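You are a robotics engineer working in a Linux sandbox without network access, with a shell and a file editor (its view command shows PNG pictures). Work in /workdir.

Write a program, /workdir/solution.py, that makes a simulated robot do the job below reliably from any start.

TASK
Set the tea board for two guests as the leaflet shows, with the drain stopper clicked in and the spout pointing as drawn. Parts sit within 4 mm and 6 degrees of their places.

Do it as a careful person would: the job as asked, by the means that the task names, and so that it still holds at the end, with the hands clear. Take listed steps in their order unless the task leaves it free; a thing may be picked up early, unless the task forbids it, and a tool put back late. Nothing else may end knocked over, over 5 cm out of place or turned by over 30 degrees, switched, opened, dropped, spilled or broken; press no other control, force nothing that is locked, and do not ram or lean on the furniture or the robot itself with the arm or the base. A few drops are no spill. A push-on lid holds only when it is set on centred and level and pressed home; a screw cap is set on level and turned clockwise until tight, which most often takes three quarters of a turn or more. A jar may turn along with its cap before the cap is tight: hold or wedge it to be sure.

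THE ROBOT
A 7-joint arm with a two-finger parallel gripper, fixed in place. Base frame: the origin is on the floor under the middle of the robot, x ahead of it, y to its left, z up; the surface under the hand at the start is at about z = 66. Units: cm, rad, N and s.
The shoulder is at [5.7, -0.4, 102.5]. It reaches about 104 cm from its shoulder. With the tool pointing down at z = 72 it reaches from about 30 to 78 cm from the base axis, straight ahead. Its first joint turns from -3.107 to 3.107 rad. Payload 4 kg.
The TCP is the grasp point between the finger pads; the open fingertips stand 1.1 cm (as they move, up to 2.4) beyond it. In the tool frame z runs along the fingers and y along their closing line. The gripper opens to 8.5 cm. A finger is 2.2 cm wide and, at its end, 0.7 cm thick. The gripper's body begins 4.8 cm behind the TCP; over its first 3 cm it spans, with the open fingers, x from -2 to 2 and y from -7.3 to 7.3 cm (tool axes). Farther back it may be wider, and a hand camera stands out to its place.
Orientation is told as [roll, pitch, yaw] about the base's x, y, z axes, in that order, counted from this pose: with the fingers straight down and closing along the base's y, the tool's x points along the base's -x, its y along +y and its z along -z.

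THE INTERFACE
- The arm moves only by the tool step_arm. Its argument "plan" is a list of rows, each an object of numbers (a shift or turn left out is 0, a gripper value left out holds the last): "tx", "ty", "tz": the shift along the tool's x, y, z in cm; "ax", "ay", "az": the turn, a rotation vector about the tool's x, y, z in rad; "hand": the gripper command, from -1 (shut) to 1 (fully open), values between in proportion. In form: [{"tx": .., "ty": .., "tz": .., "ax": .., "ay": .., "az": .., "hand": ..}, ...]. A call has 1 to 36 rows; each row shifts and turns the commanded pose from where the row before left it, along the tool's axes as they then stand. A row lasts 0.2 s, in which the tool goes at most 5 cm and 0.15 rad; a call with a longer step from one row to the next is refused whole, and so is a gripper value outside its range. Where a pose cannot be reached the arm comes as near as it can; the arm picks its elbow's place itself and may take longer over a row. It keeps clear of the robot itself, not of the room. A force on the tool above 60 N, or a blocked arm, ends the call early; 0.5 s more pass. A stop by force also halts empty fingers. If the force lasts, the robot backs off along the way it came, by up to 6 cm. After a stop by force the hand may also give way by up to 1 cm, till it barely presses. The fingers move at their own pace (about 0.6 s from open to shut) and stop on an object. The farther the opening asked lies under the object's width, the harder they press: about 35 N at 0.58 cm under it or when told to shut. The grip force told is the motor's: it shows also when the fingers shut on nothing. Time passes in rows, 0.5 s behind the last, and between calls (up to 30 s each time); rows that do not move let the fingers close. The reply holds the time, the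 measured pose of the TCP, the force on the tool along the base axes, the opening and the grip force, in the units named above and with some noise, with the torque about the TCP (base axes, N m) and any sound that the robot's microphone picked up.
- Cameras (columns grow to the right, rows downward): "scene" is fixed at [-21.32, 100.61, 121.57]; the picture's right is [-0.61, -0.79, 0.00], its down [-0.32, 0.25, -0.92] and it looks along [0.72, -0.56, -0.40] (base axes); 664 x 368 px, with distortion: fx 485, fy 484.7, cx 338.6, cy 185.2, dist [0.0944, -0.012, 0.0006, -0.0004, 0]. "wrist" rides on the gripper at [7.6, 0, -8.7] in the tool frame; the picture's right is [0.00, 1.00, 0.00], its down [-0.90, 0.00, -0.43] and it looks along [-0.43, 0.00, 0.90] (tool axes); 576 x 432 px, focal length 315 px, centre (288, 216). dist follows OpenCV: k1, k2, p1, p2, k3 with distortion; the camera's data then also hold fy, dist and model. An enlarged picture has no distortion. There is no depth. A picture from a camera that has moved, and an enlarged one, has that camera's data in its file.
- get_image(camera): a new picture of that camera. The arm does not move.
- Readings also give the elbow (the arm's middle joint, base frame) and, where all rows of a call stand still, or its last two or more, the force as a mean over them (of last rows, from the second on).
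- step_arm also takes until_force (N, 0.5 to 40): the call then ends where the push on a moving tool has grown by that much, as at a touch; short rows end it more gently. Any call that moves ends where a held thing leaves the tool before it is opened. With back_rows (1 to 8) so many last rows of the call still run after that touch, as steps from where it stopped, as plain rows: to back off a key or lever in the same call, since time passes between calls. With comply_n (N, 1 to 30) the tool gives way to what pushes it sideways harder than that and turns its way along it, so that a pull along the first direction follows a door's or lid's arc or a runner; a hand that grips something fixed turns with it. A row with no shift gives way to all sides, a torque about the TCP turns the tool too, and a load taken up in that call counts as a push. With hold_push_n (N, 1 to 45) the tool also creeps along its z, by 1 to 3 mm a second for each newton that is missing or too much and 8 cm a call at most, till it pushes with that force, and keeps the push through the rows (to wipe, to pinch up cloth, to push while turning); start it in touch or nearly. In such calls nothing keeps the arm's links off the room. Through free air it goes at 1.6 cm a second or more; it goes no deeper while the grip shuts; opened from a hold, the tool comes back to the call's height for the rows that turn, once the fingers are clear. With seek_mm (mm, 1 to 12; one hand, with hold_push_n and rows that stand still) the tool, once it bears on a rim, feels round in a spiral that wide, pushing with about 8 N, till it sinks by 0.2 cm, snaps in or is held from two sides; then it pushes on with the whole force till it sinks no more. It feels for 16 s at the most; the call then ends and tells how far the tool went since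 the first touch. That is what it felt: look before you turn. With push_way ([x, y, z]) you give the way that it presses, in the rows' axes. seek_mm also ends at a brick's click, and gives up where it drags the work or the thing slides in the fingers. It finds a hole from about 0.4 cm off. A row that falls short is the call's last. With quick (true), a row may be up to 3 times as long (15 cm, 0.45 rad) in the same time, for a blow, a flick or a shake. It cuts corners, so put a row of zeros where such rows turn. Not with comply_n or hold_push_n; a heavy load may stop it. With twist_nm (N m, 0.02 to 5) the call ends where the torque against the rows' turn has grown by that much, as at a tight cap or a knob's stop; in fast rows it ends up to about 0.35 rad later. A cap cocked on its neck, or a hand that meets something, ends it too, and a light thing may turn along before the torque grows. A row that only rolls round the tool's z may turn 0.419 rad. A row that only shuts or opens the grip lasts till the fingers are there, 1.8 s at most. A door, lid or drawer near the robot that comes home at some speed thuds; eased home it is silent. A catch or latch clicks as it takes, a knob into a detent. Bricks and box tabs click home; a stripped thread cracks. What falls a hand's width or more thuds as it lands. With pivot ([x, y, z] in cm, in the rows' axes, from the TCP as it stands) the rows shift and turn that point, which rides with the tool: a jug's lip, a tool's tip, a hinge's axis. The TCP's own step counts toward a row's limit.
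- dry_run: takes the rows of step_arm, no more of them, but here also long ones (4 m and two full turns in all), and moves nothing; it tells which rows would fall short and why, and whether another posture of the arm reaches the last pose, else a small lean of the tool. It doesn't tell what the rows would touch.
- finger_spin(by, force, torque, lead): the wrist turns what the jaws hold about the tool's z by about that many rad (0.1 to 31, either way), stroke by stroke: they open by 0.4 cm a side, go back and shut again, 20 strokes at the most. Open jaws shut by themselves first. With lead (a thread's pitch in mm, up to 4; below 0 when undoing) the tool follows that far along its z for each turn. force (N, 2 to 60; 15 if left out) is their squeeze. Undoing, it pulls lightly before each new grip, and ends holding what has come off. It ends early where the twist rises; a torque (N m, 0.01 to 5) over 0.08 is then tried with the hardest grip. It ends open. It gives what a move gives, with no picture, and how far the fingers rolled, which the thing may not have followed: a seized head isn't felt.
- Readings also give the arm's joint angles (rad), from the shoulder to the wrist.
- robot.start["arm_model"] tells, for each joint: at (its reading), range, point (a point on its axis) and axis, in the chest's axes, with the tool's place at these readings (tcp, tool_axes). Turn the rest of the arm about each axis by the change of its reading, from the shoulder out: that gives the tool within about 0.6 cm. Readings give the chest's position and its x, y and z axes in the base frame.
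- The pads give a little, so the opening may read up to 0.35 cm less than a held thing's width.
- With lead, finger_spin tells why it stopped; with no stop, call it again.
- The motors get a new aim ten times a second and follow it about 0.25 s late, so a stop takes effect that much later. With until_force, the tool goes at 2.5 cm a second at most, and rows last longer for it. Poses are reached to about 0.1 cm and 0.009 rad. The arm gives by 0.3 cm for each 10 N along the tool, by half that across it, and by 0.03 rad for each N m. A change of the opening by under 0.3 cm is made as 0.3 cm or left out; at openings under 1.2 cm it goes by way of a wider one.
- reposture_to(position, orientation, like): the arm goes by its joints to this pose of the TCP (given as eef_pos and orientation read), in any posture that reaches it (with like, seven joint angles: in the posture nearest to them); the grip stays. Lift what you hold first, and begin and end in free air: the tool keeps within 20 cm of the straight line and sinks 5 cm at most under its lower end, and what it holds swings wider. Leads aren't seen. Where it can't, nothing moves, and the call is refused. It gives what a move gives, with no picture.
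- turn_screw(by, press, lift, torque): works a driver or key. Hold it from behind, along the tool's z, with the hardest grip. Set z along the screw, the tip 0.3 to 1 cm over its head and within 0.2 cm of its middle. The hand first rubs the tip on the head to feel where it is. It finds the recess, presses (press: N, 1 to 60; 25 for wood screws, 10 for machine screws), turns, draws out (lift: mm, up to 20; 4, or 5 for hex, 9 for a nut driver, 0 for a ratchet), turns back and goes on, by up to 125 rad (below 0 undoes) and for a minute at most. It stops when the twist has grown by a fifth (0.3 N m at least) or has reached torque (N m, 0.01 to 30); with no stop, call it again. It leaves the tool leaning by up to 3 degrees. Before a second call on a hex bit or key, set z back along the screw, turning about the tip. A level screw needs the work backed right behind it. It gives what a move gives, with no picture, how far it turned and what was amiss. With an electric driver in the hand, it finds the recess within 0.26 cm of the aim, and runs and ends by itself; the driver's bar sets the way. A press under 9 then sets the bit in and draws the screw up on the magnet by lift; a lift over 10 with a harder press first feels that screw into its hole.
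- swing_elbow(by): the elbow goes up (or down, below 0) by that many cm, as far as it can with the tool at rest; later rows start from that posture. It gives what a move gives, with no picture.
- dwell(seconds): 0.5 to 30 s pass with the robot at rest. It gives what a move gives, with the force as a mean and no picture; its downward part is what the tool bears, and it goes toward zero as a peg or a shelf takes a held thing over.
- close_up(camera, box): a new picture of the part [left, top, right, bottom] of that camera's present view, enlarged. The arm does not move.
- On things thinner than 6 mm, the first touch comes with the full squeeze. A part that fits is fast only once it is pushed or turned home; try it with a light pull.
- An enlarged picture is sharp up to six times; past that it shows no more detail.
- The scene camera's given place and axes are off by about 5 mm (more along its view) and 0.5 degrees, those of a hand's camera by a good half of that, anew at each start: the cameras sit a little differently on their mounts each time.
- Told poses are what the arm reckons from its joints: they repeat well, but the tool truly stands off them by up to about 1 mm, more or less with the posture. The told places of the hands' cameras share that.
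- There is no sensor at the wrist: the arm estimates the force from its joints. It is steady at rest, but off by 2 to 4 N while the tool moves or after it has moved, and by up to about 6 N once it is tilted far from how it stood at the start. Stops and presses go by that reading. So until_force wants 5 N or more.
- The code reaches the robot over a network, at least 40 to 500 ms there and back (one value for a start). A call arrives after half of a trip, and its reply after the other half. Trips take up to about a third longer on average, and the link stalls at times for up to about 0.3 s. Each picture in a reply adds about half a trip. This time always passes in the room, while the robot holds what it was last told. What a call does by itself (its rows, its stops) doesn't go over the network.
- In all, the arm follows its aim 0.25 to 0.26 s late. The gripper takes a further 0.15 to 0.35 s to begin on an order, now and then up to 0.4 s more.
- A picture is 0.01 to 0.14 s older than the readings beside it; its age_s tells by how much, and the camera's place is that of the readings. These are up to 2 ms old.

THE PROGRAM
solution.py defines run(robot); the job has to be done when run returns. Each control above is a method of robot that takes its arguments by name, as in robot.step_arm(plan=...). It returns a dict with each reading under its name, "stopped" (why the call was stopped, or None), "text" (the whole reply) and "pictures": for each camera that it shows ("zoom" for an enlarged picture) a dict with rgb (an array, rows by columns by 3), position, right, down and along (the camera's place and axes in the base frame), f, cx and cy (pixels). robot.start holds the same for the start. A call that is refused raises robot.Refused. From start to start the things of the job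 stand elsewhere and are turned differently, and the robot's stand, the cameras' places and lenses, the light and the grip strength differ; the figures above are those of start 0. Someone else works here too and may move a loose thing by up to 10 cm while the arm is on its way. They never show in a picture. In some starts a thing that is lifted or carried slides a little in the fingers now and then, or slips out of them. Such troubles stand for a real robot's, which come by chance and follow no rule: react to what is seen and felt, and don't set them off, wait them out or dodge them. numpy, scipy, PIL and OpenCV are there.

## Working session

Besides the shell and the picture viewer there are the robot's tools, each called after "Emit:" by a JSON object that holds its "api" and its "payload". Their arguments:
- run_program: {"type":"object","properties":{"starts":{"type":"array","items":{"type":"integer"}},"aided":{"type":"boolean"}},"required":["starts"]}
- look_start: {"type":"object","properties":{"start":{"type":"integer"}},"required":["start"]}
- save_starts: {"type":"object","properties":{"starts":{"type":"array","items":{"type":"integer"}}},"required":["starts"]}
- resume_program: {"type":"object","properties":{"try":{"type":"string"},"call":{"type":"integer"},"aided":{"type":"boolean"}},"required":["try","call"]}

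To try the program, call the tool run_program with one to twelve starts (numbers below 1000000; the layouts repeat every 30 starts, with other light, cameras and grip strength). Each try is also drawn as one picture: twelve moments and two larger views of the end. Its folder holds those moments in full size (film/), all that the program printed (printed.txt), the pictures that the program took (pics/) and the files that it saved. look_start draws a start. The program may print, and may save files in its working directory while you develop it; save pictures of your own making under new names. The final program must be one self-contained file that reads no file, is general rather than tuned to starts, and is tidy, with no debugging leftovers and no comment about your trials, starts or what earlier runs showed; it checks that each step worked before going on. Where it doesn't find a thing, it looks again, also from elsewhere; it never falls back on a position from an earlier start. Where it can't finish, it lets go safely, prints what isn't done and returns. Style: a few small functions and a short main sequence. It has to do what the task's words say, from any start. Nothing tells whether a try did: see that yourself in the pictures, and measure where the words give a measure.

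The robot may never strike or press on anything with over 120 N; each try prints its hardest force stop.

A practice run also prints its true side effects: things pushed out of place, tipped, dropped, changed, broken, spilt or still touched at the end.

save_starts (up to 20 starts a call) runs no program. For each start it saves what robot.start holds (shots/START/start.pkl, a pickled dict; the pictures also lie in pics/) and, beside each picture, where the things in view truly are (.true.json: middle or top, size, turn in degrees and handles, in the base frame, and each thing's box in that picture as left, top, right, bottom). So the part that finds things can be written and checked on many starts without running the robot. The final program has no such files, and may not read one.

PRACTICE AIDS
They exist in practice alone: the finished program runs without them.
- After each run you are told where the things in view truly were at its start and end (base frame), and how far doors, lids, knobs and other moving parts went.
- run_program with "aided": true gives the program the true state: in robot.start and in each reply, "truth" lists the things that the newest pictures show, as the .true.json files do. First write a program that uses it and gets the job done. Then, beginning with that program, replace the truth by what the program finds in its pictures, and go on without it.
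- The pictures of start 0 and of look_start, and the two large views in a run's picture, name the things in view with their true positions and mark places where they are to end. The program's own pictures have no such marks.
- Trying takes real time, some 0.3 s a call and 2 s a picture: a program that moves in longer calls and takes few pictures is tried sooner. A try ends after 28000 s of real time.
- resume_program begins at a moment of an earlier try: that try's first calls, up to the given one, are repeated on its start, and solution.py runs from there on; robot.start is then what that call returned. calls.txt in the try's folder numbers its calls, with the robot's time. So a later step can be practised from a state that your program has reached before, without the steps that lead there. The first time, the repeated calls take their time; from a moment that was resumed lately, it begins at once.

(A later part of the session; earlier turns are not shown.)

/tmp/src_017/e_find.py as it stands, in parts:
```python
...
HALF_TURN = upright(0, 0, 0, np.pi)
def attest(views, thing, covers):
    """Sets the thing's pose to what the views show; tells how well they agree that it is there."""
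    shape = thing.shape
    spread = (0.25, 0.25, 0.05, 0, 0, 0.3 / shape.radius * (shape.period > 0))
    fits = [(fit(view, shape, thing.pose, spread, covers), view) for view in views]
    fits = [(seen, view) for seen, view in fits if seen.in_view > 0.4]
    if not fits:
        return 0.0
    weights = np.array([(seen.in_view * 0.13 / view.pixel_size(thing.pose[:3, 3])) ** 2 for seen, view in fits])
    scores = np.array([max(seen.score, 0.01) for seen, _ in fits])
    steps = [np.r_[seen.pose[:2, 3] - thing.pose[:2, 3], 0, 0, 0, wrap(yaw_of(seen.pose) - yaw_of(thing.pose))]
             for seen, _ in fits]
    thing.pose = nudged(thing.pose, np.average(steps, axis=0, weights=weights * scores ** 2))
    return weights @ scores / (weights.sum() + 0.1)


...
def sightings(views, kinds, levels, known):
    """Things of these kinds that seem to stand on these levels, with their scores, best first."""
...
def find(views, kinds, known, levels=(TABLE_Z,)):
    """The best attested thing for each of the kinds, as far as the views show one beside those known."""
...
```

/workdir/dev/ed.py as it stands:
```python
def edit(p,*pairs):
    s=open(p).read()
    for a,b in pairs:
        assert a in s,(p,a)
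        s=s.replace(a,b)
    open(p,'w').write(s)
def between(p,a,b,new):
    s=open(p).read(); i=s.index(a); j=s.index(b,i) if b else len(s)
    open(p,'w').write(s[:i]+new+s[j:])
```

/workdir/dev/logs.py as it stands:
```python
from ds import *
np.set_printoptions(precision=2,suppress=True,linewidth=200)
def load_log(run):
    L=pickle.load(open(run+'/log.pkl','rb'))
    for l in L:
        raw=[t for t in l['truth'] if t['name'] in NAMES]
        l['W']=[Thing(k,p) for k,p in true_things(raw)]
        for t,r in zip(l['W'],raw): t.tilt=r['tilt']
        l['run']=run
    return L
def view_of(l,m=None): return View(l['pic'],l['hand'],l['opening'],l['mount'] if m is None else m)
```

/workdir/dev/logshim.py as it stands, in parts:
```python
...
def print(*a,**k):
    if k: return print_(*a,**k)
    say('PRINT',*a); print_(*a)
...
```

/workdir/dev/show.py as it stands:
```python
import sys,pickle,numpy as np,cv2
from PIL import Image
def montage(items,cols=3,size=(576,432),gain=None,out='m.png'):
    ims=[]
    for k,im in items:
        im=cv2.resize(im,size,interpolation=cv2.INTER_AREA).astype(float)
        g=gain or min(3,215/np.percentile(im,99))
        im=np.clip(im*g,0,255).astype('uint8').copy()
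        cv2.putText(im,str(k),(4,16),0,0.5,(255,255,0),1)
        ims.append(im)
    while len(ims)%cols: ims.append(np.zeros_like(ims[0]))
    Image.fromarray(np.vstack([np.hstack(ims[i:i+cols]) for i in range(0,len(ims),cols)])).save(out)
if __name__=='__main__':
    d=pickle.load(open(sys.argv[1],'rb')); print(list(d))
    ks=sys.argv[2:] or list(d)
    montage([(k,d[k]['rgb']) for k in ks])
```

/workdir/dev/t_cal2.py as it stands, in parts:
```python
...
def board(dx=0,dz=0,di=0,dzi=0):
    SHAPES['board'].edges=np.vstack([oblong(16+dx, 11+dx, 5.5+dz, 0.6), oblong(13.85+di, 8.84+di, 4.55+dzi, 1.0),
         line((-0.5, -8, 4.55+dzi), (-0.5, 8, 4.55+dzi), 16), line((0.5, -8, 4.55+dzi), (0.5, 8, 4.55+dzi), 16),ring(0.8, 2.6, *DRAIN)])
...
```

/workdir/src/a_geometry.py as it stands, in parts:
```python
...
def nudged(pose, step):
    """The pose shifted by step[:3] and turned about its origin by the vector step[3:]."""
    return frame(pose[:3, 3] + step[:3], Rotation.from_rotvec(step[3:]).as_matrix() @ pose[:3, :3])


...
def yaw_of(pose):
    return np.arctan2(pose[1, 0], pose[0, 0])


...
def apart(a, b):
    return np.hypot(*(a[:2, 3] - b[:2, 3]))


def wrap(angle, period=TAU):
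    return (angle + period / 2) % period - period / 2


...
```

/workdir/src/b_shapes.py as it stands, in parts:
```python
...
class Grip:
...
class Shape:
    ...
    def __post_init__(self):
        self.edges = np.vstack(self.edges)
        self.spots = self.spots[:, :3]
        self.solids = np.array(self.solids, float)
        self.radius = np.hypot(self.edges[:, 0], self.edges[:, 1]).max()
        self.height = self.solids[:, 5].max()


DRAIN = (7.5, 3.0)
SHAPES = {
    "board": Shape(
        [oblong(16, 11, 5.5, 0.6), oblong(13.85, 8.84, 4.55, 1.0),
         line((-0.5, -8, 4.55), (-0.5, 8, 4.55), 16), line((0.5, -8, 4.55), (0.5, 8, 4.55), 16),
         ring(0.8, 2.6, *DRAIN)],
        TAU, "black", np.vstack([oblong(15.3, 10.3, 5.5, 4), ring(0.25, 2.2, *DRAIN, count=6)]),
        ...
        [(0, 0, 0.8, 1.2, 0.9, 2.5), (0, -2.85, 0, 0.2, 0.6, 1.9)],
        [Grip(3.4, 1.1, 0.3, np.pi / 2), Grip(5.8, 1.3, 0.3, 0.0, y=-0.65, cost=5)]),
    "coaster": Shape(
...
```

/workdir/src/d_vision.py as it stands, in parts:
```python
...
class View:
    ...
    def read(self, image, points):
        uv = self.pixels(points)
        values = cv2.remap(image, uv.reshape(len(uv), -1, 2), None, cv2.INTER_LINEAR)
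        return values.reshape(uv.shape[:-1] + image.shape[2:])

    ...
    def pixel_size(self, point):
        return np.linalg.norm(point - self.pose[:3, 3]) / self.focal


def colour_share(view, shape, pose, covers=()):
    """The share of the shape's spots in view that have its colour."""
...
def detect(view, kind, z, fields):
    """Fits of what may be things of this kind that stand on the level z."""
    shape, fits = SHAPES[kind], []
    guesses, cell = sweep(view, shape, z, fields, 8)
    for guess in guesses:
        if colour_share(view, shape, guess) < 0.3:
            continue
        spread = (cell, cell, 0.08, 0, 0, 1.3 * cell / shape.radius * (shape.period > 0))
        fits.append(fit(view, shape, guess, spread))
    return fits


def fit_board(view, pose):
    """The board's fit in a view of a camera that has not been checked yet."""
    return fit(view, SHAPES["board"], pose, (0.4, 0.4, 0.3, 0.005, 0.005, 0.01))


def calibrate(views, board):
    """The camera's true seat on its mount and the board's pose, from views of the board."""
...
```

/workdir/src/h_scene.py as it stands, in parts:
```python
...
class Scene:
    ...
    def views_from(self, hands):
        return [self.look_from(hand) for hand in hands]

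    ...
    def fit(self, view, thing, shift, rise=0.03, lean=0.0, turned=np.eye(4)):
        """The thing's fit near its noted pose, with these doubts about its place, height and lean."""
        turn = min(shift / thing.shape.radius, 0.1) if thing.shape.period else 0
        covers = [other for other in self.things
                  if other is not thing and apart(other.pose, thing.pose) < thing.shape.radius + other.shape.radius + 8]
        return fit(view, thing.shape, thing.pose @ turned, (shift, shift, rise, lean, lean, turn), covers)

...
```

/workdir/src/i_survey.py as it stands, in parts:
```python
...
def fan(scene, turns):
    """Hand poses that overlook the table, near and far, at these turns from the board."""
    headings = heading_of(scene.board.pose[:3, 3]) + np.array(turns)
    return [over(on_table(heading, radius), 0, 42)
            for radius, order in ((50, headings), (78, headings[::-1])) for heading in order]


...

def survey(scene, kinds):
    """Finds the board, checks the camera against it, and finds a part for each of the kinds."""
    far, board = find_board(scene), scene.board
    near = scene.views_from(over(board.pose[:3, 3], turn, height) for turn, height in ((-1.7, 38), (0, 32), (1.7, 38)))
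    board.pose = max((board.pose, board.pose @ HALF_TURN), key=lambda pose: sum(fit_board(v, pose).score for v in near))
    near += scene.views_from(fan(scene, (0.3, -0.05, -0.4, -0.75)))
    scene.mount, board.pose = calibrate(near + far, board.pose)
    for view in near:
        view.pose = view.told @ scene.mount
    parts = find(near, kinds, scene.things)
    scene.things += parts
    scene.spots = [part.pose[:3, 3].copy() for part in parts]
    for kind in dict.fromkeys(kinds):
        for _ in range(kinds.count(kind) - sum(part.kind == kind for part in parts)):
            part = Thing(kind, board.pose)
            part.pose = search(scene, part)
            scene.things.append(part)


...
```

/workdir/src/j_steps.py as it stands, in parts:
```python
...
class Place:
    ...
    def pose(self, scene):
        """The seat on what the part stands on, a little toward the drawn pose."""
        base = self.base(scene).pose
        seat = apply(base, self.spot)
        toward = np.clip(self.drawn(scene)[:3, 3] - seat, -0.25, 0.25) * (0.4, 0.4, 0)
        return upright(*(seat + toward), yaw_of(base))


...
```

```bash
cd /workdir && python3 - <<'E'
import sys; sys.path.insert(0,'dev')
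from ed import edit
edit('src/b_shapes.py',('Grip(3.4, 1.1, 0.3, np.pi / 2)','Grip(3.4, 1.2, 0.5, np.pi / 2)'))
E
cut -c1-250 runs/019_start4/dev.txt; ls runs/019_start4/pics; cat runs/019_start4/calls.txt | head -30; python3 - <<'E'
import cv2,glob,numpy as np
fs=sorted(glob.glob('/workdir/runs/019_start4/pics/*wrist.png'))
ims=[cv2.resize(cv2.imread(f),None,fx=.7,fy=.7) for f in fs]
while len(ims)%4: ims.append(0*ims[0])
cv2.imwrite('/workdir/m.png',np.vstack([np.hstack(ims[i:i+4]) for i in range(0,len(ims),4)]))
E
```

```text
  12 #8     sighted board [(0.49, 55.4, 41.8, 66.0, -90), (0.47, 55.4, 41.8, 66.0, -90), (0.44, 55.5, 42.0, 66.0, 90)]
  12 #8     sighted leaflet [(0.54, 81.5, 48.0, 66.0, -87), (0.53, 81.6, 48.3, 66.0, -88), (0.33, 81.3, 52.0, 66.0, -87)]
  26 #16     sighted board [(0.55, 55.4, 41.7, 66.0, -90), (0.52, 55.4, 41.6, 66.0, -90), (0.48, 55.4, 41.8, 66.0, 90)]
  26 #16     sighted leaflet [(0.56, 81.6, 48.1, 66.0, -87), (0.55, 81.7, 48.4, 66.0, -88), (0.35, 80.7, 62.1, 66.0, -87)]
  59 #25     sighted board [(0.55, 55.4, 41.7, 66.0, -90), (0.52, 55.4, 41.6, 66.0, -90), (0.48, 55.4, 41.8, 66.0, 90)]
  59 #25     sighted leaflet [(0.56, 81.6, 48.1, 66.0, -87), (0.55, 81.7, 48.4, 66.0, -88), (0.35, 80.7, 62.1, 66.0, -87)]
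000_scene.json
000_scene.png
000_wrist.json
000_wrist.png
005_wrist.json
005_wrist.png
007_wrist.json
007_wrist.png
009_wrist.json
009_wrist.png
013_wrist.json
013_wrist.png
015_wrist.json
015_wrist.png
017_wrist.json
017_wrist.png
020_wrist.json
020_wrist.png
023_wrist.json
023_wrist.png
025_wrist.json
025_wrist.png
029_wrist.json
029_wrist.png
032_wrist.json
032_wrist.png
1 1.0 s step_arm
2 7.0 s reposture_to
3 7.8 s step_arm
4 7.9 s get_image
5 9.9 s step_arm
6 10.1 s get_image
7 12.0 s step_arm
8 12.1 s get_image
9 18.9 s step_arm
10 19.1 s get_image
11 21.9 s step_arm
12 22.0 s get_image
13 23.9 s step_arm
14 24.0 s get_image
15 26.5 s step_arm
16 26.6 s get_image
17 42.4 s step_arm
18 42.5 s get_image
19 45.1 s step_arm
20 45.2 s get_image
21 53.1 s step_arm
22 55.7 s step_arm
23 55.8 s get_image
24 59.6 s step_arm
25 59.7 s get_image
```

View /workdir/m.png

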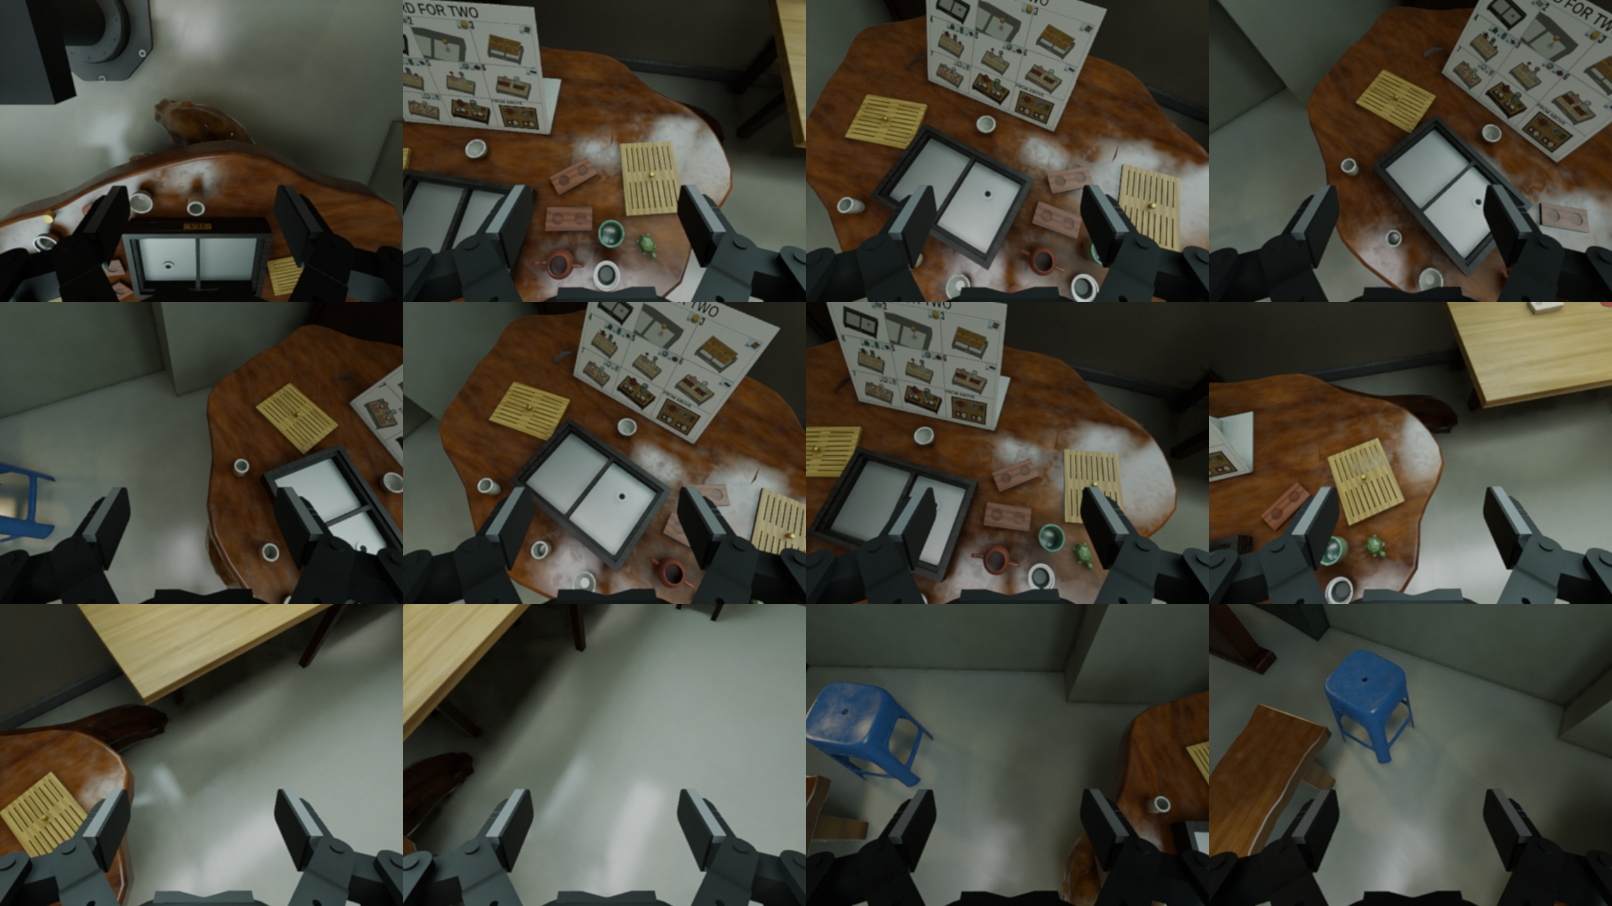

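```bash
cd /workdir && for d in runs/01[5-9]_start*; do echo $d $(grep -m1 "sighted board" $d/dev.txt | cut -c20-200); done; cat dev/t_find.py; cat dev/ds.py
```

```text
runs/015_start0 board [(0.8, 60.2, 42.2, 66.0, -90), (0.67, 60.2, 42.2, 66.0, 90), (0.49, 60.2, 40.8, 66.0, -90)]
runs/015_start17 board [(0.78, 65.4, 27.4, 66.0, -90), (0.7, 65.4, 27.4, 66.0, 90), (0.32, 88.5, 39.2, 66.0, 95)]
runs/015_start6 board [(0.79, 60.6, 41.8, 66.0, -90), (0.66, 60.6, 41.8, 66.0, 90), (0.31, 87.2, 60.3, 66.0, 94)]
runs/015_start9 board [(0.76, 60.2, 39.5, 66.0, 91), (0.67, 60.3, 39.5, 66.0, -89), (0.28, 81.0, 36.7, 66.0, -90)]
runs/016_start1 board [(0.75, 55.6, 36.8, 66.0, -90), (0.61, 55.6, 36.8, 66.0, 90), (0.33, 83.1, 55.3, 66.0, -81)]
runs/016_start10 board [(0.77, 50.8, 37.0, 66.0, -90), (0.65, 50.8, 37.0, 66.0, 90), (0.31, 50.8, 22.7, 66.0, -90)]
runs/016_start11 board [(0.71, 55.1, 31.9, 66.0, -90), (0.55, 55.1, 31.9, 66.0, 90), (0.31, 80.7, 37.7, 66.0, 87)]
runs/016_start3 board [(0.69, 56.2, 37.3, 66.0, -90), (0.55, 56.2, 37.2, 66.0, 90), (0.35, 84.4, 48.8, 66.0, 97)]
runs/016_start4 board [(0.49, 55.4, 41.8, 66.0, -90), (0.48, 55.4, 41.8, 66.0, -90), (0.44, 55.5, 42.0, 66.0, 90)]
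runs/016_start5 board [(0.74, 55.2, 27.4, 66.0, -90), (0.59, 55.2, 27.4, 66.0, 90), (0.36, 81.2, 44.4, 66.0, 91)]
runs/016_start7 board [(0.62, 55.1, 41.9, 66.0, -90), (0.56, 55.1, 41.9, 66.0, 90), (0.36, 55.1, 40.5, 66.0, 90)]
runs/016_start8 board [(0.81, 60.4, 37.0, 66.0, -90), (0.64, 60.4, 37.0, 66.0, 90), (0.28, 80.8, 37.1, 66.0, -90)]
runs/017_start12 board [(0.81, 65.0, 32.0, 66.0, -90), (0.64, 65.0, 32.1, 66.0, 90), (0.33, 88.4, 49.1, 66.0, 94)]
runs/017_start13 board [(0.78, 60.6, 31.9, 66.0, -90), (0.63, 60.6, 31.9, 66.0, 90), (0.33, 87.1, 50.2, 66.0, 103)]
runs/017_start14 board [(0.76, 61.0, 42.2, 66.0, -90), (0.59, 60.9, 42.2, 66.0, 90), (0.29, 59.3, 40.5, 66.0, -90)]
runs/017_start15 board [(0.69, 50.0, 26.6, 66.0, -90), (0.49, 50.0, 26.6, 66.0, 90), (0.32, 94.2, 34.6, 66.0, 95)]
runs/017_start16 board [(0.8, 55.1, 37.4, 66.0, -90), (0.68, 55.1, 37.4, 66.0, 90), (0.35, 85.3, 42.5, 66.0, -85)]
runs/017_start18 board [(0.75, 60.3, 42.1, 66.0, -90), (0.59, 60.3, 42.1, 66.0, 90), (0.28, 58.7, 41.0, 66.0, -90)]
runs/017_start19 board [(0.74, 57.2, 38.1, 66.0, 86), (0.67, 57.2, 38.1, 66.0, -94), (0.3, 56.4, 23.9, 66.0, -93)]
runs/017_start2 board [(0.75, 55.3, 32.3, 66.0, -90), (0.65, 55.3, 32.3, 66.0, 90), (0.34, 85.6, 37.5, 66.0, 98)]
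runs/018_start14 board [(0.75, 61.0, 42.2, 66.0, -90), (0.59, 60.9, 42.2, 66.0, 90), (0.29, 59.3, 40.5, 66.0, -90)]
runs/018_start2 board [(0.75, 55.3, 32.3, 66.0, -90), (0.65, 55.3, 32.3, 66.0, 90), (0.34, 85.6, 37.5, 66.0, 98)]
runs/019_start2 board [(0.75, 55.3, 32.3, 66.0, -90), (0.65, 55.3, 32.3, 66.0, 90), (0.34, 85.1, 49.5, 66.0, 98)]
runs/019_start4 board [(0.49, 55.4, 41.8, 66.0, -90), (0.47, 55.4, 41.8, 66.0, -90), (0.44, 55.5, 42.0, 66.0, 90)]
from logs import *
from multiprocessing import Pool
PARTS=[k for k in SHAPES if k not in('board','leaflet')]
def job(s):
    cv2.setNumThreads(1)
    L=load_log(s); s=s[5:].replace('_start',':'); t0=time.time(); out=[]
    n0=[i for i,l in enumerate(L) if l['mount'][0,3]!=0][0]
    W=list({(t.kind,round(t.pose[0,3]),round(t.pose[1,3])):t for l in L[:n0] for t in l['W']}.values()); big=[t for t in W if t.kind in('board','leaflet')]
    far=[view_of(l) for l in L[:n0-11]]; near=[view_of(l,L[n0]['mount']) for l in L[n0-11:n0]]
    for views,kinds,cov in ((far,['board','leaflet'],[]),(near,PARTS,big)):
        for sc,t in sightings(views,kinds,[66.],cov):
            m=min([w for w in W if w.kind==t.kind],key=lambda w:apart(w.pose,t.pose)); e=apart(m.pose,t.pose); dy=abs(wrap(yaw_of(t.pose)-yaw_of(m.pose),t.shape.period or 1e-6))
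            tag='T' if e<(0.7 if t.kind!='leaflet' else 2) and dy<0.2 else 'flip' if e<0.7 and dy>2.9 else 'ov' if overlaps(t,W) else 'F'
            out.append((s,t.kind,tag,round(float(sc),2),round(float(e),2),round(float(dy),2),W.index(m),min(W,key=lambda w:apart(w.pose,t.pose)).kind))
    pass
    for i,w in enumerate(W):
        if not any(o[2]=='T' and o[6]==i for o in out): out.append((s,w.kind,'MISS',0,0,0,i,''))
    return out
if __name__=='__main__':
    R=sum(Pool(2).map(job,sorted(sum((glob.glob(a) for a in sys.argv[1:]),[]))),[])
    pickle.dump(R,open('/tmp/R.pkl','wb'))
    for k in SHAPES:
        T={}
        for r in R:
            if r[1]==k and r[2]=='T': T.setdefault((r[0],r[6]),r)
        print(k,'T',sorted(r[3] for r in T.values())[:6],'err',max(r[4] for r in T.values()),max(r[5] for r in T.values()),'miss',[r[0] for r in R if r[1]==k and r[2]=='MISS'])
        for tag in('flip','ov','F'):
            F=sorted([r for r in R if r[1]==k and r[2]==tag],key=lambda r:-r[3])[:4]
            if tag=='flip': F=sorted([(round(T[r[0],r[6]][3]-r[3],2),r[0]) for r in R if r[1]==k and r[2]==tag and (r[0],r[6]) in T])[:5]; 
            else: F=[(r[3],r[0],r[7]) for r in F]
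            if F: print('     ',tag,F)
import pickle,sys,time,numpy as np,cv2,glob
sys.path.insert(0,'dev')
from show import montage
exec(''.join(open(f).read() for f in sorted(glob.glob('src/[a-f]_*.py'))))
NAMES={'draining tea board':'board','bamboo grate':'grate','twin coaster':'coaster','tall aroma cup':'tall cup','wide tasting cup':'wide cup','clay teapot':'teapot','clay teapot lid':'lid','sharing pitcher':'pitcher','leaf sieve':'sieve','clay tortoise':'tortoise','drain stopper':'stopper','leaflet':'leaflet'}
ORIGIN={'tortoise':(0,0.65,0),'leaflet':(0,-9.65,0),'teapot':(0.08,0,0)}
def true_things(T):
    out=[]
    for t in T:
        if t['name'] not in NAMES: continue
        k=NAMES[t['name']]
        out.append((k,upright(*t['centre'][:2],t['foot_top_z'][0],np.radians(t['yaw']))@frame(ORIGIN.get(k,(0,0,0)))))
    return out
def load(s,cal=False):
    d=pickle.load(open(f'runs/009_start{s}/views.pkl','rb'))
    tr=true_things([t for t in d['truth'] if t['name']!='leaflet']+[d['leaflet']])
    V={k:View(v,frame(v['p'],v['R']),8.53,np.eye(4)) for k,v in d.items() if len(k)==2}
    if cal:
        m,b=calibrate([V[k] for k in ('c0','c1','c2','s5','s7','s4')],tr[0][1])
        print(s,'mount',m[:3,3].round(2),Rotation.from_matrix(m[:3,:3]).as_rotvec().round(4),'board',(b[:3,3]-tr[0][1][:3,3]).round(2),round(wrap(yaw_of(b)-yaw_of(tr[0][1])),4))
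        V={k:View(v,frame(v['p'],v['R']),8.53,m) for k,v in d.items() if len(k)==2}
    return V,tr
def overlay(view,items,scale=1,gamma=0.7):
    im=np.clip(255*(view.rgb/np.percentile(view.rgb,99.5))**gamma,0,255).astype('uint8').copy()
    im[view.free==0]=im[view.free==0]//2+np.uint8([0,0,90])
    im=cv2.resize(im,None,fx=scale,fy=scale,interpolation=cv2.INTER_CUBIC)
    for k,pose in items:
        sc=Scan(view,SHAPES[k].edges,pose,0.1)
        for u,v in (view.pixels(sc.points)+.5)*scale: cv2.circle(im,(int(u),int(v)),1 if scale>1 else 0,(255,0,255),-1)
    return im
```

```bash
cd /workdir && export OMP_NUM_THREADS=1 && cat > dev/t_b4.py <<'E'
from logs import *
import sys
for run in sys.argv[1:]:
    L=load_log('runs/'+run); n0=[i for i,l in enumerate(L) if l['mount'][0,3]!=0][0]
    b=[t for l in L[:n0] for t in l['W'] if t.kind=='board'][0]; m=L[n0]['mount']
    print(run,'mount',m[:3,3],Rotation.from_matrix(m[:3,:3]).as_rotvec()*57.3)
    for l in L[:n0-8]:
        v=view_of(l); vc=view_of(l,m); o=[]
        for vv,sp in ((v,(.25,.25,.05,0,0,.015)),(v,(.4,.4,.3,.005,.005,.01)),(vc,(.25,.25,.05,0,0,.015))):
            f=fit(vv,b.shape,b.pose,sp); o.append('sup %.2f col %.2f'%(f.support,colour_share(vv,b.shape,f.pose)))
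        print('  ',l['n'],'inview %.2f px %.2f grain %.3f'%(f.in_view,v.pixel_size(b.pose[:3,3]),v.grain),o)
E
cd dev && cd .. && python3 dev/t_b4.py 016_start4 016_start7 016_start3 017_start15 017_start12
```

```text
016_start4 mount [ 0.03  0.07 -0.8 ] [0.2  0.   0.13]
   4 inview 0.24 px 0.21 grain 0.014 ['sup 0.81 col 1.00', 'sup 0.82 col 1.00', 'sup 0.93 col 1.00']
   6 inview 0.88 px 0.19 grain 0.017 ['sup 0.49 col 1.00', 'sup 0.79 col 1.00', 'sup 0.79 col 1.00']
   8 inview 0.81 px 0.18 grain 0.014 ['sup 0.62 col 1.00', 'sup 0.84 col 1.00', 'sup 0.87 col 1.00']
   10 inview 0.93 px 0.12 grain 0.017 ['sup 0.42 col 1.00', 'sup 0.80 col 1.00', 'sup 0.80 col 1.00']
   12 inview 0.88 px 0.10 grain 0.015 ['sup 0.49 col 0.86', 'sup 0.84 col 1.00', 'sup 0.84 col 1.00']
   14 inview 0.96 px 0.12 grain 0.021 ['sup 0.48 col 0.88', 'sup 0.82 col 1.00', 'sup 0.82 col 1.00']
016_start7 mount [ 0.17 -0.03 -0.45] [0.3  0.12 0.15]
   4 inview 0.26 px 0.21 grain 0.013 ['sup 0.90 col 1.00', 'sup 0.91 col 1.00', 'sup 0.93 col 1.00']
   6 inview 0.89 px 0.19 grain 0.016 ['sup 0.70 col 1.00', 'sup 0.86 col 1.00', 'sup 0.85 col 1.00']
   8 inview 0.80 px 0.18 grain 0.013 ['sup 0.74 col 0.93', 'sup 0.88 col 0.89', 'sup 0.91 col 0.96']
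   10 inview 0.93 px 0.12 grain 0.016 ['sup 0.54 col 1.00', 'sup 0.85 col 1.00', 'sup 0.85 col 1.00']
   12 inview 0.88 px 0.10 grain 0.015 ['sup 0.47 col 0.93', 'sup 0.88 col 0.93', 'sup 0.88 col 0.93']
   14 inview 0.96 px 0.12 grain 0.019 ['sup 0.53 col 0.97', 'sup 0.87 col 0.97', 'sup 0.87 col 0.97']
016_start3 mount [-0.04  0.47 -0.61] [-0.22 -0.16  0.1 ]
   4 inview 0.41 px 0.20 grain 0.015 ['sup 0.82 col 1.00', 'sup 0.87 col 1.00', 'sup 0.93 col 1.00']
   6 inview 0.85 px 0.18 grain 0.017 ['sup 0.73 col 1.00', 'sup 0.87 col 1.00', 'sup 0.86 col 1.00']
   8 inview 0.65 px 0.18 grain 0.014 ['sup 0.83 col 1.00', 'sup 0.91 col 1.00', 'sup 0.92 col 1.00']
   10 inview 0.91 px 0.12 grain 0.017 ['sup 0.46 col 0.83', 'sup 0.87 col 1.00', 'sup 0.87 col 1.00']
   12 inview 0.88 px 0.10 grain 0.016 ['sup 0.41 col 0.93', 'sup 0.90 col 1.00', 'sup 0.89 col 1.00']
   14 inview 0.93 px 0.12 grain 0.019 ['sup 0.41 col 0.97', 'sup 0.89 col 1.00', 'sup 0.90 col 1.00']
017_start15 mount [-0.22 -0.25  0.25] [ 0.33  0.21 -0.08]
   4 inview 0.42 px 0.19 grain 0.030 ['sup 0.87 col 1.00', 'sup 0.89 col 1.00', 'sup 0.90 col 1.00']
   6 inview 0.73 px 0.18 grain 0.028 ['sup 0.85 col 1.00', 'sup 0.85 col 1.00', 'sup 0.86 col 1.00']
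   8 inview 0.42 px 0.18 grain 0.027 ['sup 0.94 col 1.00', 'sup 0.95 col 1.00', 'sup 0.95 col 1.00']
   10 inview 0.92 px 0.12 grain 0.029 ['sup 0.74 col 1.00', 'sup 0.86 col 1.00', 'sup 0.86 col 1.00']
   12 inview 0.90 px 0.10 grain 0.027 ['sup 0.78 col 1.00', 'sup 0.88 col 1.00', 'sup 0.88 col 1.00']
   14 inview 0.95 px 0.12 grain 0.029 ['sup 0.82 col 1.00', 'sup 0.90 col 1.00', 'sup 0.90 col 1.00']
017_start12 mount [ 0.17  0.12 -0.  ] [ 0.34  0.15 -0.08]
   4 inview 0.78 px 0.19 grain 0.029 ['sup 0.92 col 1.00', 'sup 0.93 col 1.00', 'sup 0.91 col 1.00']
   6 inview 0.99 px 0.18 grain 0.029 ['sup 0.89 col 1.00', 'sup 0.91 col 1.00', 'sup 0.90 col 1.00']
   8 inview 0.66 px 0.20 grain 0.025 ['sup 0.90 col 1.00', 'sup 0.93 col 1.00', 'sup 0.93 col 1.00']
   10 inview 0.91 px 0.12 grain 0.029 ['sup 0.91 col 1.00', 'sup 0.92 col 1.00', 'sup 0.91 col 1.00']
   12 inview 0.88 px 0.10 grain 0.028 ['sup 0.93 col 1.00', 'sup 0.93 col 1.00', 'sup 0.94 col 1.00']
   14 inview 0.94 px 0.12 grain 0.030 ['sup 0.95 col 1.00', 'sup 0.95 col 1.00', 'sup 0.95 col 1.00']
```

```bash
cd /workdir && export OMP_NUM_THREADS=1 && python3 - <<'E'
import sys; sys.path.insert(0,'dev')
from ed import edit
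edit('src/b_shapes.py',('''        self.height = self.solids[:, 5].max()
''','''        self.height = self.solids[:, 5].max()
        self.rise = 0.06 if self.grips else 0.5     # doubt of its level; large till the camera is checked
'''))
edit('src/d_vision.py',('spread = (cell, cell, 0.08, 0, 0,','spread = (cell, cell, shape.rise, 0, 0,'),('(0.4, 0.4, 0.3, 0.005, 0.005, 0.01)','(0.5, 0.5, 0.5, 0.005, 0.005, 0.01)'))
edit('src/e_find.py',('spread = (0.25, 0.25, 0.05, 0, 0, 0.3 / shape.radius * (shape.period > 0))','shift = max(0.25, shape.rise)\n    spread = (shift, shift, shape.rise, 0, 0, 0.3 / shape.radius * (shape.period > 0))'))
E
cat > dev/t_b5.py <<'E'
from logs import *
from multiprocessing import Pool
def job(a):
    run,seed=a; cv2.setNumThreads(1)
    L=load_log(run); n0=[i for i,l in enumerate(L) if l['mount'][0,3]!=0][0]; m=L[n0]['mount']
    W={t.kind:t for l in L[:n0] for t in l['W']}
    rng=np.random.default_rng(seed+hash(run)%1000*0+int(run.split('start')[1])*7)
    err=np.eye(4) if seed==0 else m@nudged(np.eye(4),np.r_[rng.choice([-.6,.6],2),rng.choice([-1.3,1.3]),rng.choice([-.009,.009],3)])
    def V(l):
        v=view_of(l,err); v.told=v.pose; return v
    far=[V(l) for l in L[:3]]; near=[V(l) for l in L[n0-11:n0]]
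    S=sightings(far,['board','leaflet'],[66.],[]); o={}
    for k in('board','leaflet'):
        good=lambda t:apart(t.pose,W[k].pose)<(1.6 if k=='board' else 2.5)
        o[k]=(round(max([s for s,t in S if t.kind==k and good(t)],default=0),2),round(max([s for s,t in S if t.kind==k and not good(t)],default=0),2))
    th={t.kind:t for t in find(far,['board','leaflet'],[])}
    try:
        b=th['board']; sc=[sum(fit_board(v,p).score for v in near[:3]) for p in (b.pose,b.pose@HALF_TURN)]; p=(b.pose,b.pose@HALF_TURN)[np.argmax(sc)]
        mm,p=calibrate(near+far,p); d=np.linalg.inv(m)@err@mm
        r='flip %.2f board %s %.1f mount %s %s'%(abs(sc[0]-sc[1]),(p[:3,3]-W['board'].pose[:3,3]),np.degrees(wrap(yaw_of(p)-yaw_of(W['board'].pose))),d[:3,3],Rotation.from_matrix(d[:3,:3]).as_rotvec()*57.3)
    except Exception as e: r=repr(e)
    return '%s %d %s %s'%(run[5:],seed,{k:tuple(map(float,v)) for k,v in o.items()},r)
if __name__=='__main__':
    for r in Pool(2).imap(job,[(r,s) for r in sorted(glob.glob('runs/01[567]_*')) for s in map(int,sys.argv[1:])]): print(r,flush=True)
E
nproc; time python3 dev/t_b5.py 0 1
```

```text
1
015_start0 0 {'board': (0.82, 0.43), 'leaflet': (0.63, 0.39)} flip 0.42 board [-0.08  0.06 -0.  ] 0.1 mount [ 0.  0. -0.] [ 0. -0. -0.]
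015_start0 1 {'board': (0.78, 0.42), 'leaflet': (0.64, 0.37)} flip 0.12 board [-0.04  0.11 -0.01] 0.1 mount [-0.04 -0.01  0.01] [ 0.06  0.02 -0.01]
015_start17 0 {'board': (0.8, 0.33), 'leaflet': (0.57, 0.34)} flip 0.53 board [ 0.04  0.1  -0.05] 0.2 mount [-0.01  0.01 -0.01] [ 0.01  0.01 -0.  ]
015_start17 1 {'board': (0.74, 0.32), 'leaflet': (0.55, 0.32)} flip 0.03 board [ 0.07  0.1  -0.13] 0.6 mount [-0.34  0.14 -0.13] [ 0.29  0.51 -0.35]
015_start6 0 {'board': (0.83, 0.33), 'leaflet': (0.62, 0.36)} flip 0.61 board [-0.07 -0.13 -0.04] 0.1 mount [-0.  0. -0.] [0. 0. 0.]
015_start6 1 {'board': (0.0, 0.76), 'leaflet': (0.61, 0.33)} flip 0.10 board [ 0.02  0.34 -0.16] 0.5 mount [-0.01 -1.12 -0.82] [-0.89 -0.19 -0.52]
015_start9 0 {'board': (0.81, 0.32), 'leaflet': (0.59, 0.37)} flip 0.60 board [-0.05  0.07 -0.03] 0.4 mount [ 0. -0.  0.] [-0. -0.  0.]
015_start9 1 {'board': (0.79, 0.31), 'leaflet': (0.61, 0.32)} flip 0.59 board [-0.05  0.08 -0.03] 0.4 mount [0.05 0.05 0.02] [ 0.06 -0.07 -0.01]
016_start1 0 {'board': (0.76, 0.36), 'leaflet': (0.55, 0.32)} flip 0.49 board [ 0.11 -0.05 -0.02] 0.0 mount [-0.  0.  0.] [ 0.  0. -0.]
016_start1 1 {'board': (0.74, 0.37), 'leaflet': (0.5, 0.33)} flip 0.25 board [-0.22  0.73  0.07] 0.3 mount [-0.15 -0.14 -0.42] [ 0.18 -0.87 -0.27]
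016_start10 0 {'board': (0.78, 0.31), 'leaflet': (0.53, 0.34)} flip 0.64 board [ 0.02  0.   -0.01] 0.0 mount [-0.  0.  0.] [0. 0. 0.]
016_start10 1 {'board': (0.76, 0.3), 'leaflet': (0.5, 0.36)} flip 0.24 board [-0.09 -0.63 -0.1 ] -0.8 mount [-0.34  0.72 -0.17] [0.21 1.22 0.97]
016_start11 0 {'board': (0.75, 0.33), 'leaflet': (0.5, 0.39)} flip 0.44 board [ 0.06  0.12 -0.03] 0.0 mount [ 0.01 -0.02  0.  ] [-0.03 -0.01 -0.01]
016_start11 1 {'board': (0.71, 0.36), 'leaflet': (0.48, 0.38)} flip 0.11 board [-0.34  0.51 -0.07] 0.1 mount [ 0.18 -0.14 -0.28] [-0.2  -1.03  0.01]
016_start3 0 {'board': (0.79, 0.38), 'leaflet': (0.61, 0.35)} flip 0.55 board [ 0.01  0.01 -0.05] -0.0 mount [ 0. -0. -0.] [-0.   -0.01  0.  ]
016_start3 1 {'board': (0.74, 0.36), 'leaflet': (0.55, 0.42)} flip 0.20 board [-0.27 -0.08 -0.06] 0.1 mount [-0.38  0.21  0.15] [-0.1   0.33 -0.16]
016_start4 0 {'board': (0.72, 0.33), 'leaflet': (0.56, 0.34)} flip 0.36 board [ 0.03  0.03 -0.06] 0.0 mount [-0.    0.   -0.01] [0.   0.   0.01]
016_start4 1 {'board': (0.7, 0.46), 'leaflet': (0.56, 0.34)} flip 0.25 board [ 0.03  0.08 -0.1 ] 0.1 mount [ 0.17 -0.04  0.08] [-0.04 -0.25  0.  ]
016_start5 0 {'board': (0.74, 0.36), 'leaflet': (0.53, 0.31)} flip 0.44 board [ 0.05  0.02 -0.01] -0.0 mount [-0.01  0.01  0.  ] [-0.    0.01  0.  ]
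016_start5 1 {'board': (0.72, 0.4), 'leaflet': (0.51, 0.33)} flip 0.29 board [-0.02  0.24 -0.09] 0.1 mount [ 0.8  -0.34 -0.39] [-0.3  -1.31 -0.06]
016_start7 0 {'board': (0.74, 0.24), 'leaflet': (0.56, 0.34)} flip 0.55 board [-0.05 -0.03 -0.05] 0.0 mount [-0.   -0.   -0.01] [ 0.    0.01 -0.02]
016_start7 1 {'board': (0.75, 0.22), 'leaflet': (0.57, 0.3)} flip 0.35 board [ 0.04 -0.1  -0.19] 0.6 mount [0.18 0.33 0.1 ] [ 0.31 -0.15 -0.53]
016_start8 0 {'board': (0.83, 0.29), 'leaflet': (0.6, 0.32)} flip 0.65 board [ 0.05 -0.18 -0.04] -0.0 mount [-0. -0. -0.] [-0.  0.  0.]
016_start8 1 {'board': (0.76, 0.27), 'leaflet': (0.57, 0.37)} flip 0.29 board [-0.1  -0.19 -0.01] -0.0 mount [-0.37  0.14  0.12] [ 0.01  0.42 -0.02]
017_start12 0 {'board': (0.83, 0.36), 'leaflet': (0.62, 0.39)} flip 0.65 board [-0.13 -0.11 -0.06] 0.1 mount [-0.  0.  0.] [0. 0. 0.]
017_start12 1 {'board': (0.79, 0.33), 'leaflet': (0.61, 0.36)} flip 0.22 board [-0.15 -0.03 -0.09] 0.2 mount [-0.09 -0.05  0.02] [-0.06  0.02 -0.03]
017_start13 0 {'board': (0.81, 0.37), 'leaflet': (0.63, 0.34)} flip 0.55 board [ 0.01  0.14 -0.04] 0.0 mount [ 0. -0. -0.] [-0. -0. -0.]
017_start13 1 {'board': (0.77, 0.35), 'leaflet': (0.61, 0.35)} flip 0.23 board [-0.04  0.12 -0.05] 0.0 mount [0.03 0.05 0.05] [-0.01 -0.04  0.  ]
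017_start14 0 {'board': (0.82, 0.3), 'leaflet': (0.59, 0.34)} flip 0.60 board [ 0.17  0.06 -0.01] -0.0 mount [-0. -0. -0.] [-0.  0.  0.]
017_start14 1 {'board': (0.78, 0.28), 'leaflet': (0.56, 0.34)} flip 0.59 board [ 0.16  0.06 -0.01] -0.1 mount [ 0.04  0.02 -0.  ] [ 0.02 -0.06 -0.  ]
017_start15 0 {'board': (0.69, 0.35), 'leaflet': (0.49, 0.39)} flip 0.47 board [-0.    0.01  0.  ] -0.0 mount [0. 0. 0.] [ 0. -0. -0.]
017_start15 1 {'board': (0.61, 0.35), 'leaflet': (0.51, 0.38)} flip 0.21 board [-0.38  0.22 -0.11] -179.1 mount [ 0.74  0.93 -0.55] [ 0.84 -1.66 -1.08]
017_start16 0 {'board': (0.81, 0.39), 'leaflet': (0.62, 0.33)} flip 0.53 board [-0.03 -0.04 -0.03] -0.0 mount [-0. -0.  0.] [-0.  0.  0.]
017_start16 1 {'board': (0.79, 0.38), 'leaflet': (0.61, 0.37)} flip 0.52 board [-0.02 -0.09 -0.08] 0.1 mount [-0.2  -0.05  0.05] [-0.11  0.25 -0.11]
017_start18 0 {'board': (0.79, 0.43), 'leaflet': (0.54, 0.28)} flip 0.53 board [-0.06 -0.   -0.06] 0.0 mount [ 0.01 -0.01 -0.  ] [-0.01 -0.    0.01]
017_start18 1 {'board': (0.74, 0.39), 'leaflet': (0.54, 0.31)} flip 0.52 board [-0.06 -0.   -0.08] -0.0 mount [ 0.02 -0.05  0.03] [-0.06 -0.01  0.04]
017_start19 0 {'board': (0.76, 0.32), 'leaflet': (0.49, 0.31)} flip 0.53 board [ 0.09  0.04 -0.04] -0.4 mount [-0.    0.01  0.01] [ 0.01 -0.01  0.01]
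017_start19 1 {'board': (0.69, 0.35), 'leaflet': (0.47, 0.3)} flip 0.21 board [-0.05  0.04  0.09] -0.6 mount [ 0.61  0.25 -0.3 ] [ 0.25 -0.86  0.07]
017_start2 0 {'board': (0.76, 0.38), 'leaflet': (0.59, 0.39)} flip 0.45 board [-0.   -0.06 -0.01] -0.0 mount [-0.01  0.    0.  ] [-0.    0.01  0.  ]
017_start2 1 {'board': (0.69, 0.36), 'leaflet': (0.59, 0.38)} flip 0.44 board [-0.   -0.05  0.01] -0.1 mount [ 0.06  0.08 -0.  ] [ 0.1  -0.08 -0.01]
real	3m38.769s
user	5m59.562s
sys	1m5.226s
```

```bash
cd /workdir && export OMP_NUM_THREADS=1 && python3 - <<'E'
import sys; sys.path.insert(0,'dev')
from ed import edit
edit('src/d_vision.py',('''    return fit(view, SHAPES["board"], pose, (0.5, 0.5, 0.5, 0.005, 0.005, 0.01))
''','''    fits = [fit(view, SHAPES["board"], pose, (shift, shift, shift, 0.005, 0.005, 0.01)) for shift in (0.2, 0.5, 1.0)]
    return max(fits, key=lambda seen: seen.support)
'''))
edit('src/i_survey.py',('''    board.pose = max((board.pose, board.pose @ HALF_TURN), key=lambda pose: sum(fit_board(v, pose).score for v in near))
    near += scene.views_from(fan(scene, (0.3, -0.05, -0.4, -0.75)))
    scene.mount, board.pose = calibrate(near + far, board.pose)
    for view in near:
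        view.pose = view.told @ scene.mount
''','''    near += scene.views_from(fan(scene, (0.3, -0.05, -0.4, -0.75)))
    check_camera(scene, near + far)
'''),('''def survey(scene, kinds):''','''def check_camera(scene, views):
    """Corrects the camera's seat and the views by the board, and settles on which side its drain is."""
    for _ in range(2):
        scene.mount, pose = calibrate(views, scene.board.pose)
        for view in views:
            view.pose = view.told @ scene.mount
        scene.board.pose = max((pose, pose @ HALF_TURN), key=lambda one: sum(fit_board(v, one).score for v in views[:3]))


def survey(scene, kinds):'''))
E
python3 - <<'E'
s=open('/workdir/dev/t_b5.py').read()
a=s.index("        b=th['board']"); b=s.index("        r='flip")
s=s[:a]+"""        import types; sn=types.SimpleNamespace(board=th['board']); t0=time.process_time(); check_camera(sn,near+far); dt=time.process_time()-t0
        p,mm=sn.board.pose,sn.mount; d=np.linalg.inv(m)@err@mm; sc=[sum(fit_board(v,q).score for v in near[:3]) for q in (p,p@HALF_TURN)]
"""+s[b:]
s=s.replace("from multiprocessing","exec(open('src/i_survey.py').read())\nfrom multiprocessing").replace("return '%s %d %s %s'%(run[5:],seed,{k:tuple(map(float,v)) for k,v in o.items()},r)","return '%s %d %s %.1fs'%(run[5:],seed,r,dt)")
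a=s.index("    S=sightings"); b=s.index("    th={")
s=s[:a]+"    dt=0\n"+s[b:]
open('/workdir/dev/t_b5.py','w').write(s)
E
time python3 dev/t_b5.py 1 2
```

```text
015_start0 1 flip 0.42 board [-0.08  0.06  0.  ] 0.1 mount [ 0.02  0.05 -0.  ] [ 0.06 -0.02 -0.03] 2.2s
015_start0 2 flip 0.42 board [-0.07  0.06 -0.02] 0.1 mount [ 0.02 -0.07  0.03] [-0.09 -0.01  0.03] 2.3s
015_start17 1 flip 0.55 board [ 0.04  0.1  -0.03] 0.2 mount [-0.03  0.03 -0.04] [ 0.03  0.04 -0.01] 2.0s
015_start17 2 flip 0.54 board [ 0.04  0.1  -0.03] 0.2 mount [-0.01  0.03 -0.04] [ 0.03  0.01 -0.  ] 2.1s
015_start6 1 flip 0.65 board [-0.07 -0.13 -0.01] 0.1 mount [ 0.02  0.03 -0.02] [ 0.04 -0.02 -0.03] 1.9s
015_start6 2 flip 0.60 board [-0.09 -0.14 -0.29] -0.5 mount [-0.01 -0.05  0.16] [ 0.01 -0.1   0.69] 2.4s
015_start9 1 flip 0.59 board [-0.05  0.09 -0.03] 0.5 mount [0.03 0.05 0.02] [ 0.07 -0.05 -0.03] 2.4s
015_start9 2 flip 0.57 board [-0.05  0.08 -0.04] 0.4 mount [ 0.02 -0.    0.03] [-0.   -0.03 -0.01] 2.5s
016_start1 1 flip 0.49 board [ 0.11 -0.05 -0.03] 0.0 mount [0.05 0.01 0.  ] [ 0.03 -0.07  0.  ] 2.7s
016_start1 2 flip 0.51 board [ 0.11 -0.04 -0.04] 0.0 mount [ 0.   -0.    0.02] [-0.01 -0.    0.  ] 2.5s
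016_start10 1 flip 0.63 board [0.02 0.   0.  ] -0.0 mount [-0.06  0.03 -0.01] [0.03 0.07 0.04] 2.6s
016_start10 2 flip 0.64 board [ 0.02  0.   -0.03] 0.0 mount [ 0.03 -0.02  0.02] [-0.03 -0.05 -0.02] 2.4s
016_start11 1 flip 0.42 board [ 0.06  0.12 -0.02] 0.1 mount [ 0.01 -0.02 -0.01] [-0.02 -0.01 -0.03] 2.5s
016_start11 2 flip 0.43 board [ 0.06  0.12 -0.04] 0.0 mount [-0.04 -0.06  0.02] [-0.07  0.06  0.01] 2.1s
016_start3 1 flip 0.54 board [ 0.01  0.01 -0.07] -0.0 mount [ 0.01 -0.05  0.01] [-0.07 -0.01 -0.  ] 2.5s
016_start3 2 flip 0.58 board [0.01 0.02 0.  ] 0.0 mount [ 0.04  0.09 -0.06] [ 0.11 -0.06 -0.03] 1.9s
016_start4 1 flip 0.36 board [ 0.03  0.03 -0.06] 0.0 mount [ 0.03  0.01 -0.01] [ 0.02 -0.04 -0.  ] 2.6s
016_start4 2 flip 0.35 board [ 0.02  0.03 -0.07] 0.0 mount [-0.   -0.03  0.  ] [-0.03 -0.    0.  ] 2.5s
016_start5 1 flip 0.42 board [ 0.05  0.03 -0.02] -0.0 mount [ 0.   -0.04 -0.  ] [-0.06  0.   -0.02] 2.3s
016_start5 2 flip 0.42 board [ 0.05  0.02 -0.01] -0.0 mount [0.   0.05 0.01] [ 0.06 -0.   -0.01] 2.5s
016_start7 1 flip 0.54 board [-0.05 -0.04 -0.04] 0.0 mount [-0.02  0.06 -0.02] [ 0.07  0.03 -0.  ] 2.3s
016_start7 2 flip 0.56 board [-0.05 -0.04 -0.05] 0.0 mount [-0.01  0.01 -0.01] [ 0.01  0.01 -0.02] 2.5s
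016_start8 1 flip 0.65 board [ 0.05 -0.18 -0.05] -0.1 mount [-0.03 -0.02  0.01] [-0.03  0.05  0.01] 2.5s
016_start8 2 flip 0.63 board [ 0.05 -0.18 -0.04] -0.0 mount [-0.   -0.01  0.01] [-0.01  0.   -0.  ] 2.7s
017_start12 1 flip 0.63 board [-0.13 -0.11 -0.09] 0.1 mount [-0.02 -0.04  0.01] [-0.06  0.04  0.01] 2.6s
017_start12 2 flip 0.68 board [-0.12 -0.11 -0.04] 0.1 mount [ 0.01  0.04 -0.01] [ 0.06 -0.02  0.02] 2.3s
017_start13 1 flip 0.54 board [ 0.01  0.14 -0.04] 0.0 mount [ 0.02 -0.    0.01] [-0.   -0.02 -0.  ] 2.6s
017_start13 2 flip 0.53 board [ 0.01  0.14 -0.03] 0.0 mount [0.04 0.04 0.  ] [ 0.05 -0.05 -0.02] 2.6s
017_start14 1 flip 0.59 board [ 0.17  0.06 -0.01] -0.1 mount [ 0.04  0.01 -0.01] [ 0.01 -0.05 -0.  ] 2.3s
017_start14 2 flip 0.62 board [0.16 0.06 0.02] -0.0 mount [ 0.04  0.04 -0.04] [ 0.05 -0.05 -0.02] 2.4s
017_start15 1 flip 0.48 board [-0.    0.01  0.01] 0.0 mount [ 0.1   0.02 -0.03] [ 0.03 -0.15 -0.08] 2.7s
017_start15 2 flip 0.47 board [-0.    0.   -0.03] -0.0 mount [-0.07 -0.    0.04] [0.   0.1  0.03] 2.5s
017_start16 1 flip 0.51 board [-0.02 -0.04 -0.06] -0.0 mount [-0.03 -0.05  0.03] [-0.07  0.05  0.01] 2.5s
017_start16 2 flip 0.53 board [-0.03 -0.04 -0.03] -0.0 mount [0.02 0.02 0.01] [ 0.02 -0.03 -0.01] 2.4s
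017_start18 1 flip 0.52 board [-0.07  0.01 -0.1 ] -0.0 mount [ 0.   -0.03  0.04] [-0.04 -0.01  0.03] 2.5s
017_start18 2 flip 0.52 board [-0.07  0.   -0.07] 0.0 mount [-0.01  0.    0.02] [-0.    0.01 -0.  ] 2.5s
017_start19 1 flip 0.55 board [0.1  0.03 0.02] -0.4 mount [ 0.06  0.09 -0.07] [ 0.11 -0.08 -0.04] 2.3s
017_start19 2 flip 0.54 board [ 0.09  0.04 -0.03] -0.4 mount [-0.01 -0.   -0.  ] [-0.01  0.01 -0.05] 2.5s
017_start2 1 flip 0.44 board [-0.   -0.05  0.  ] -0.1 mount [ 0.05  0.06 -0.01] [ 0.08 -0.07 -0.01] 2.5s
017_start2 2 flip 0.44 board [-0.   -0.06 -0.01] -0.1 mount [ 0.   -0.01  0.01] [-0.02 -0.    0.01] 2.4s
real	2m48.933s
user	4m47.010s
sys	0m47.052s
```

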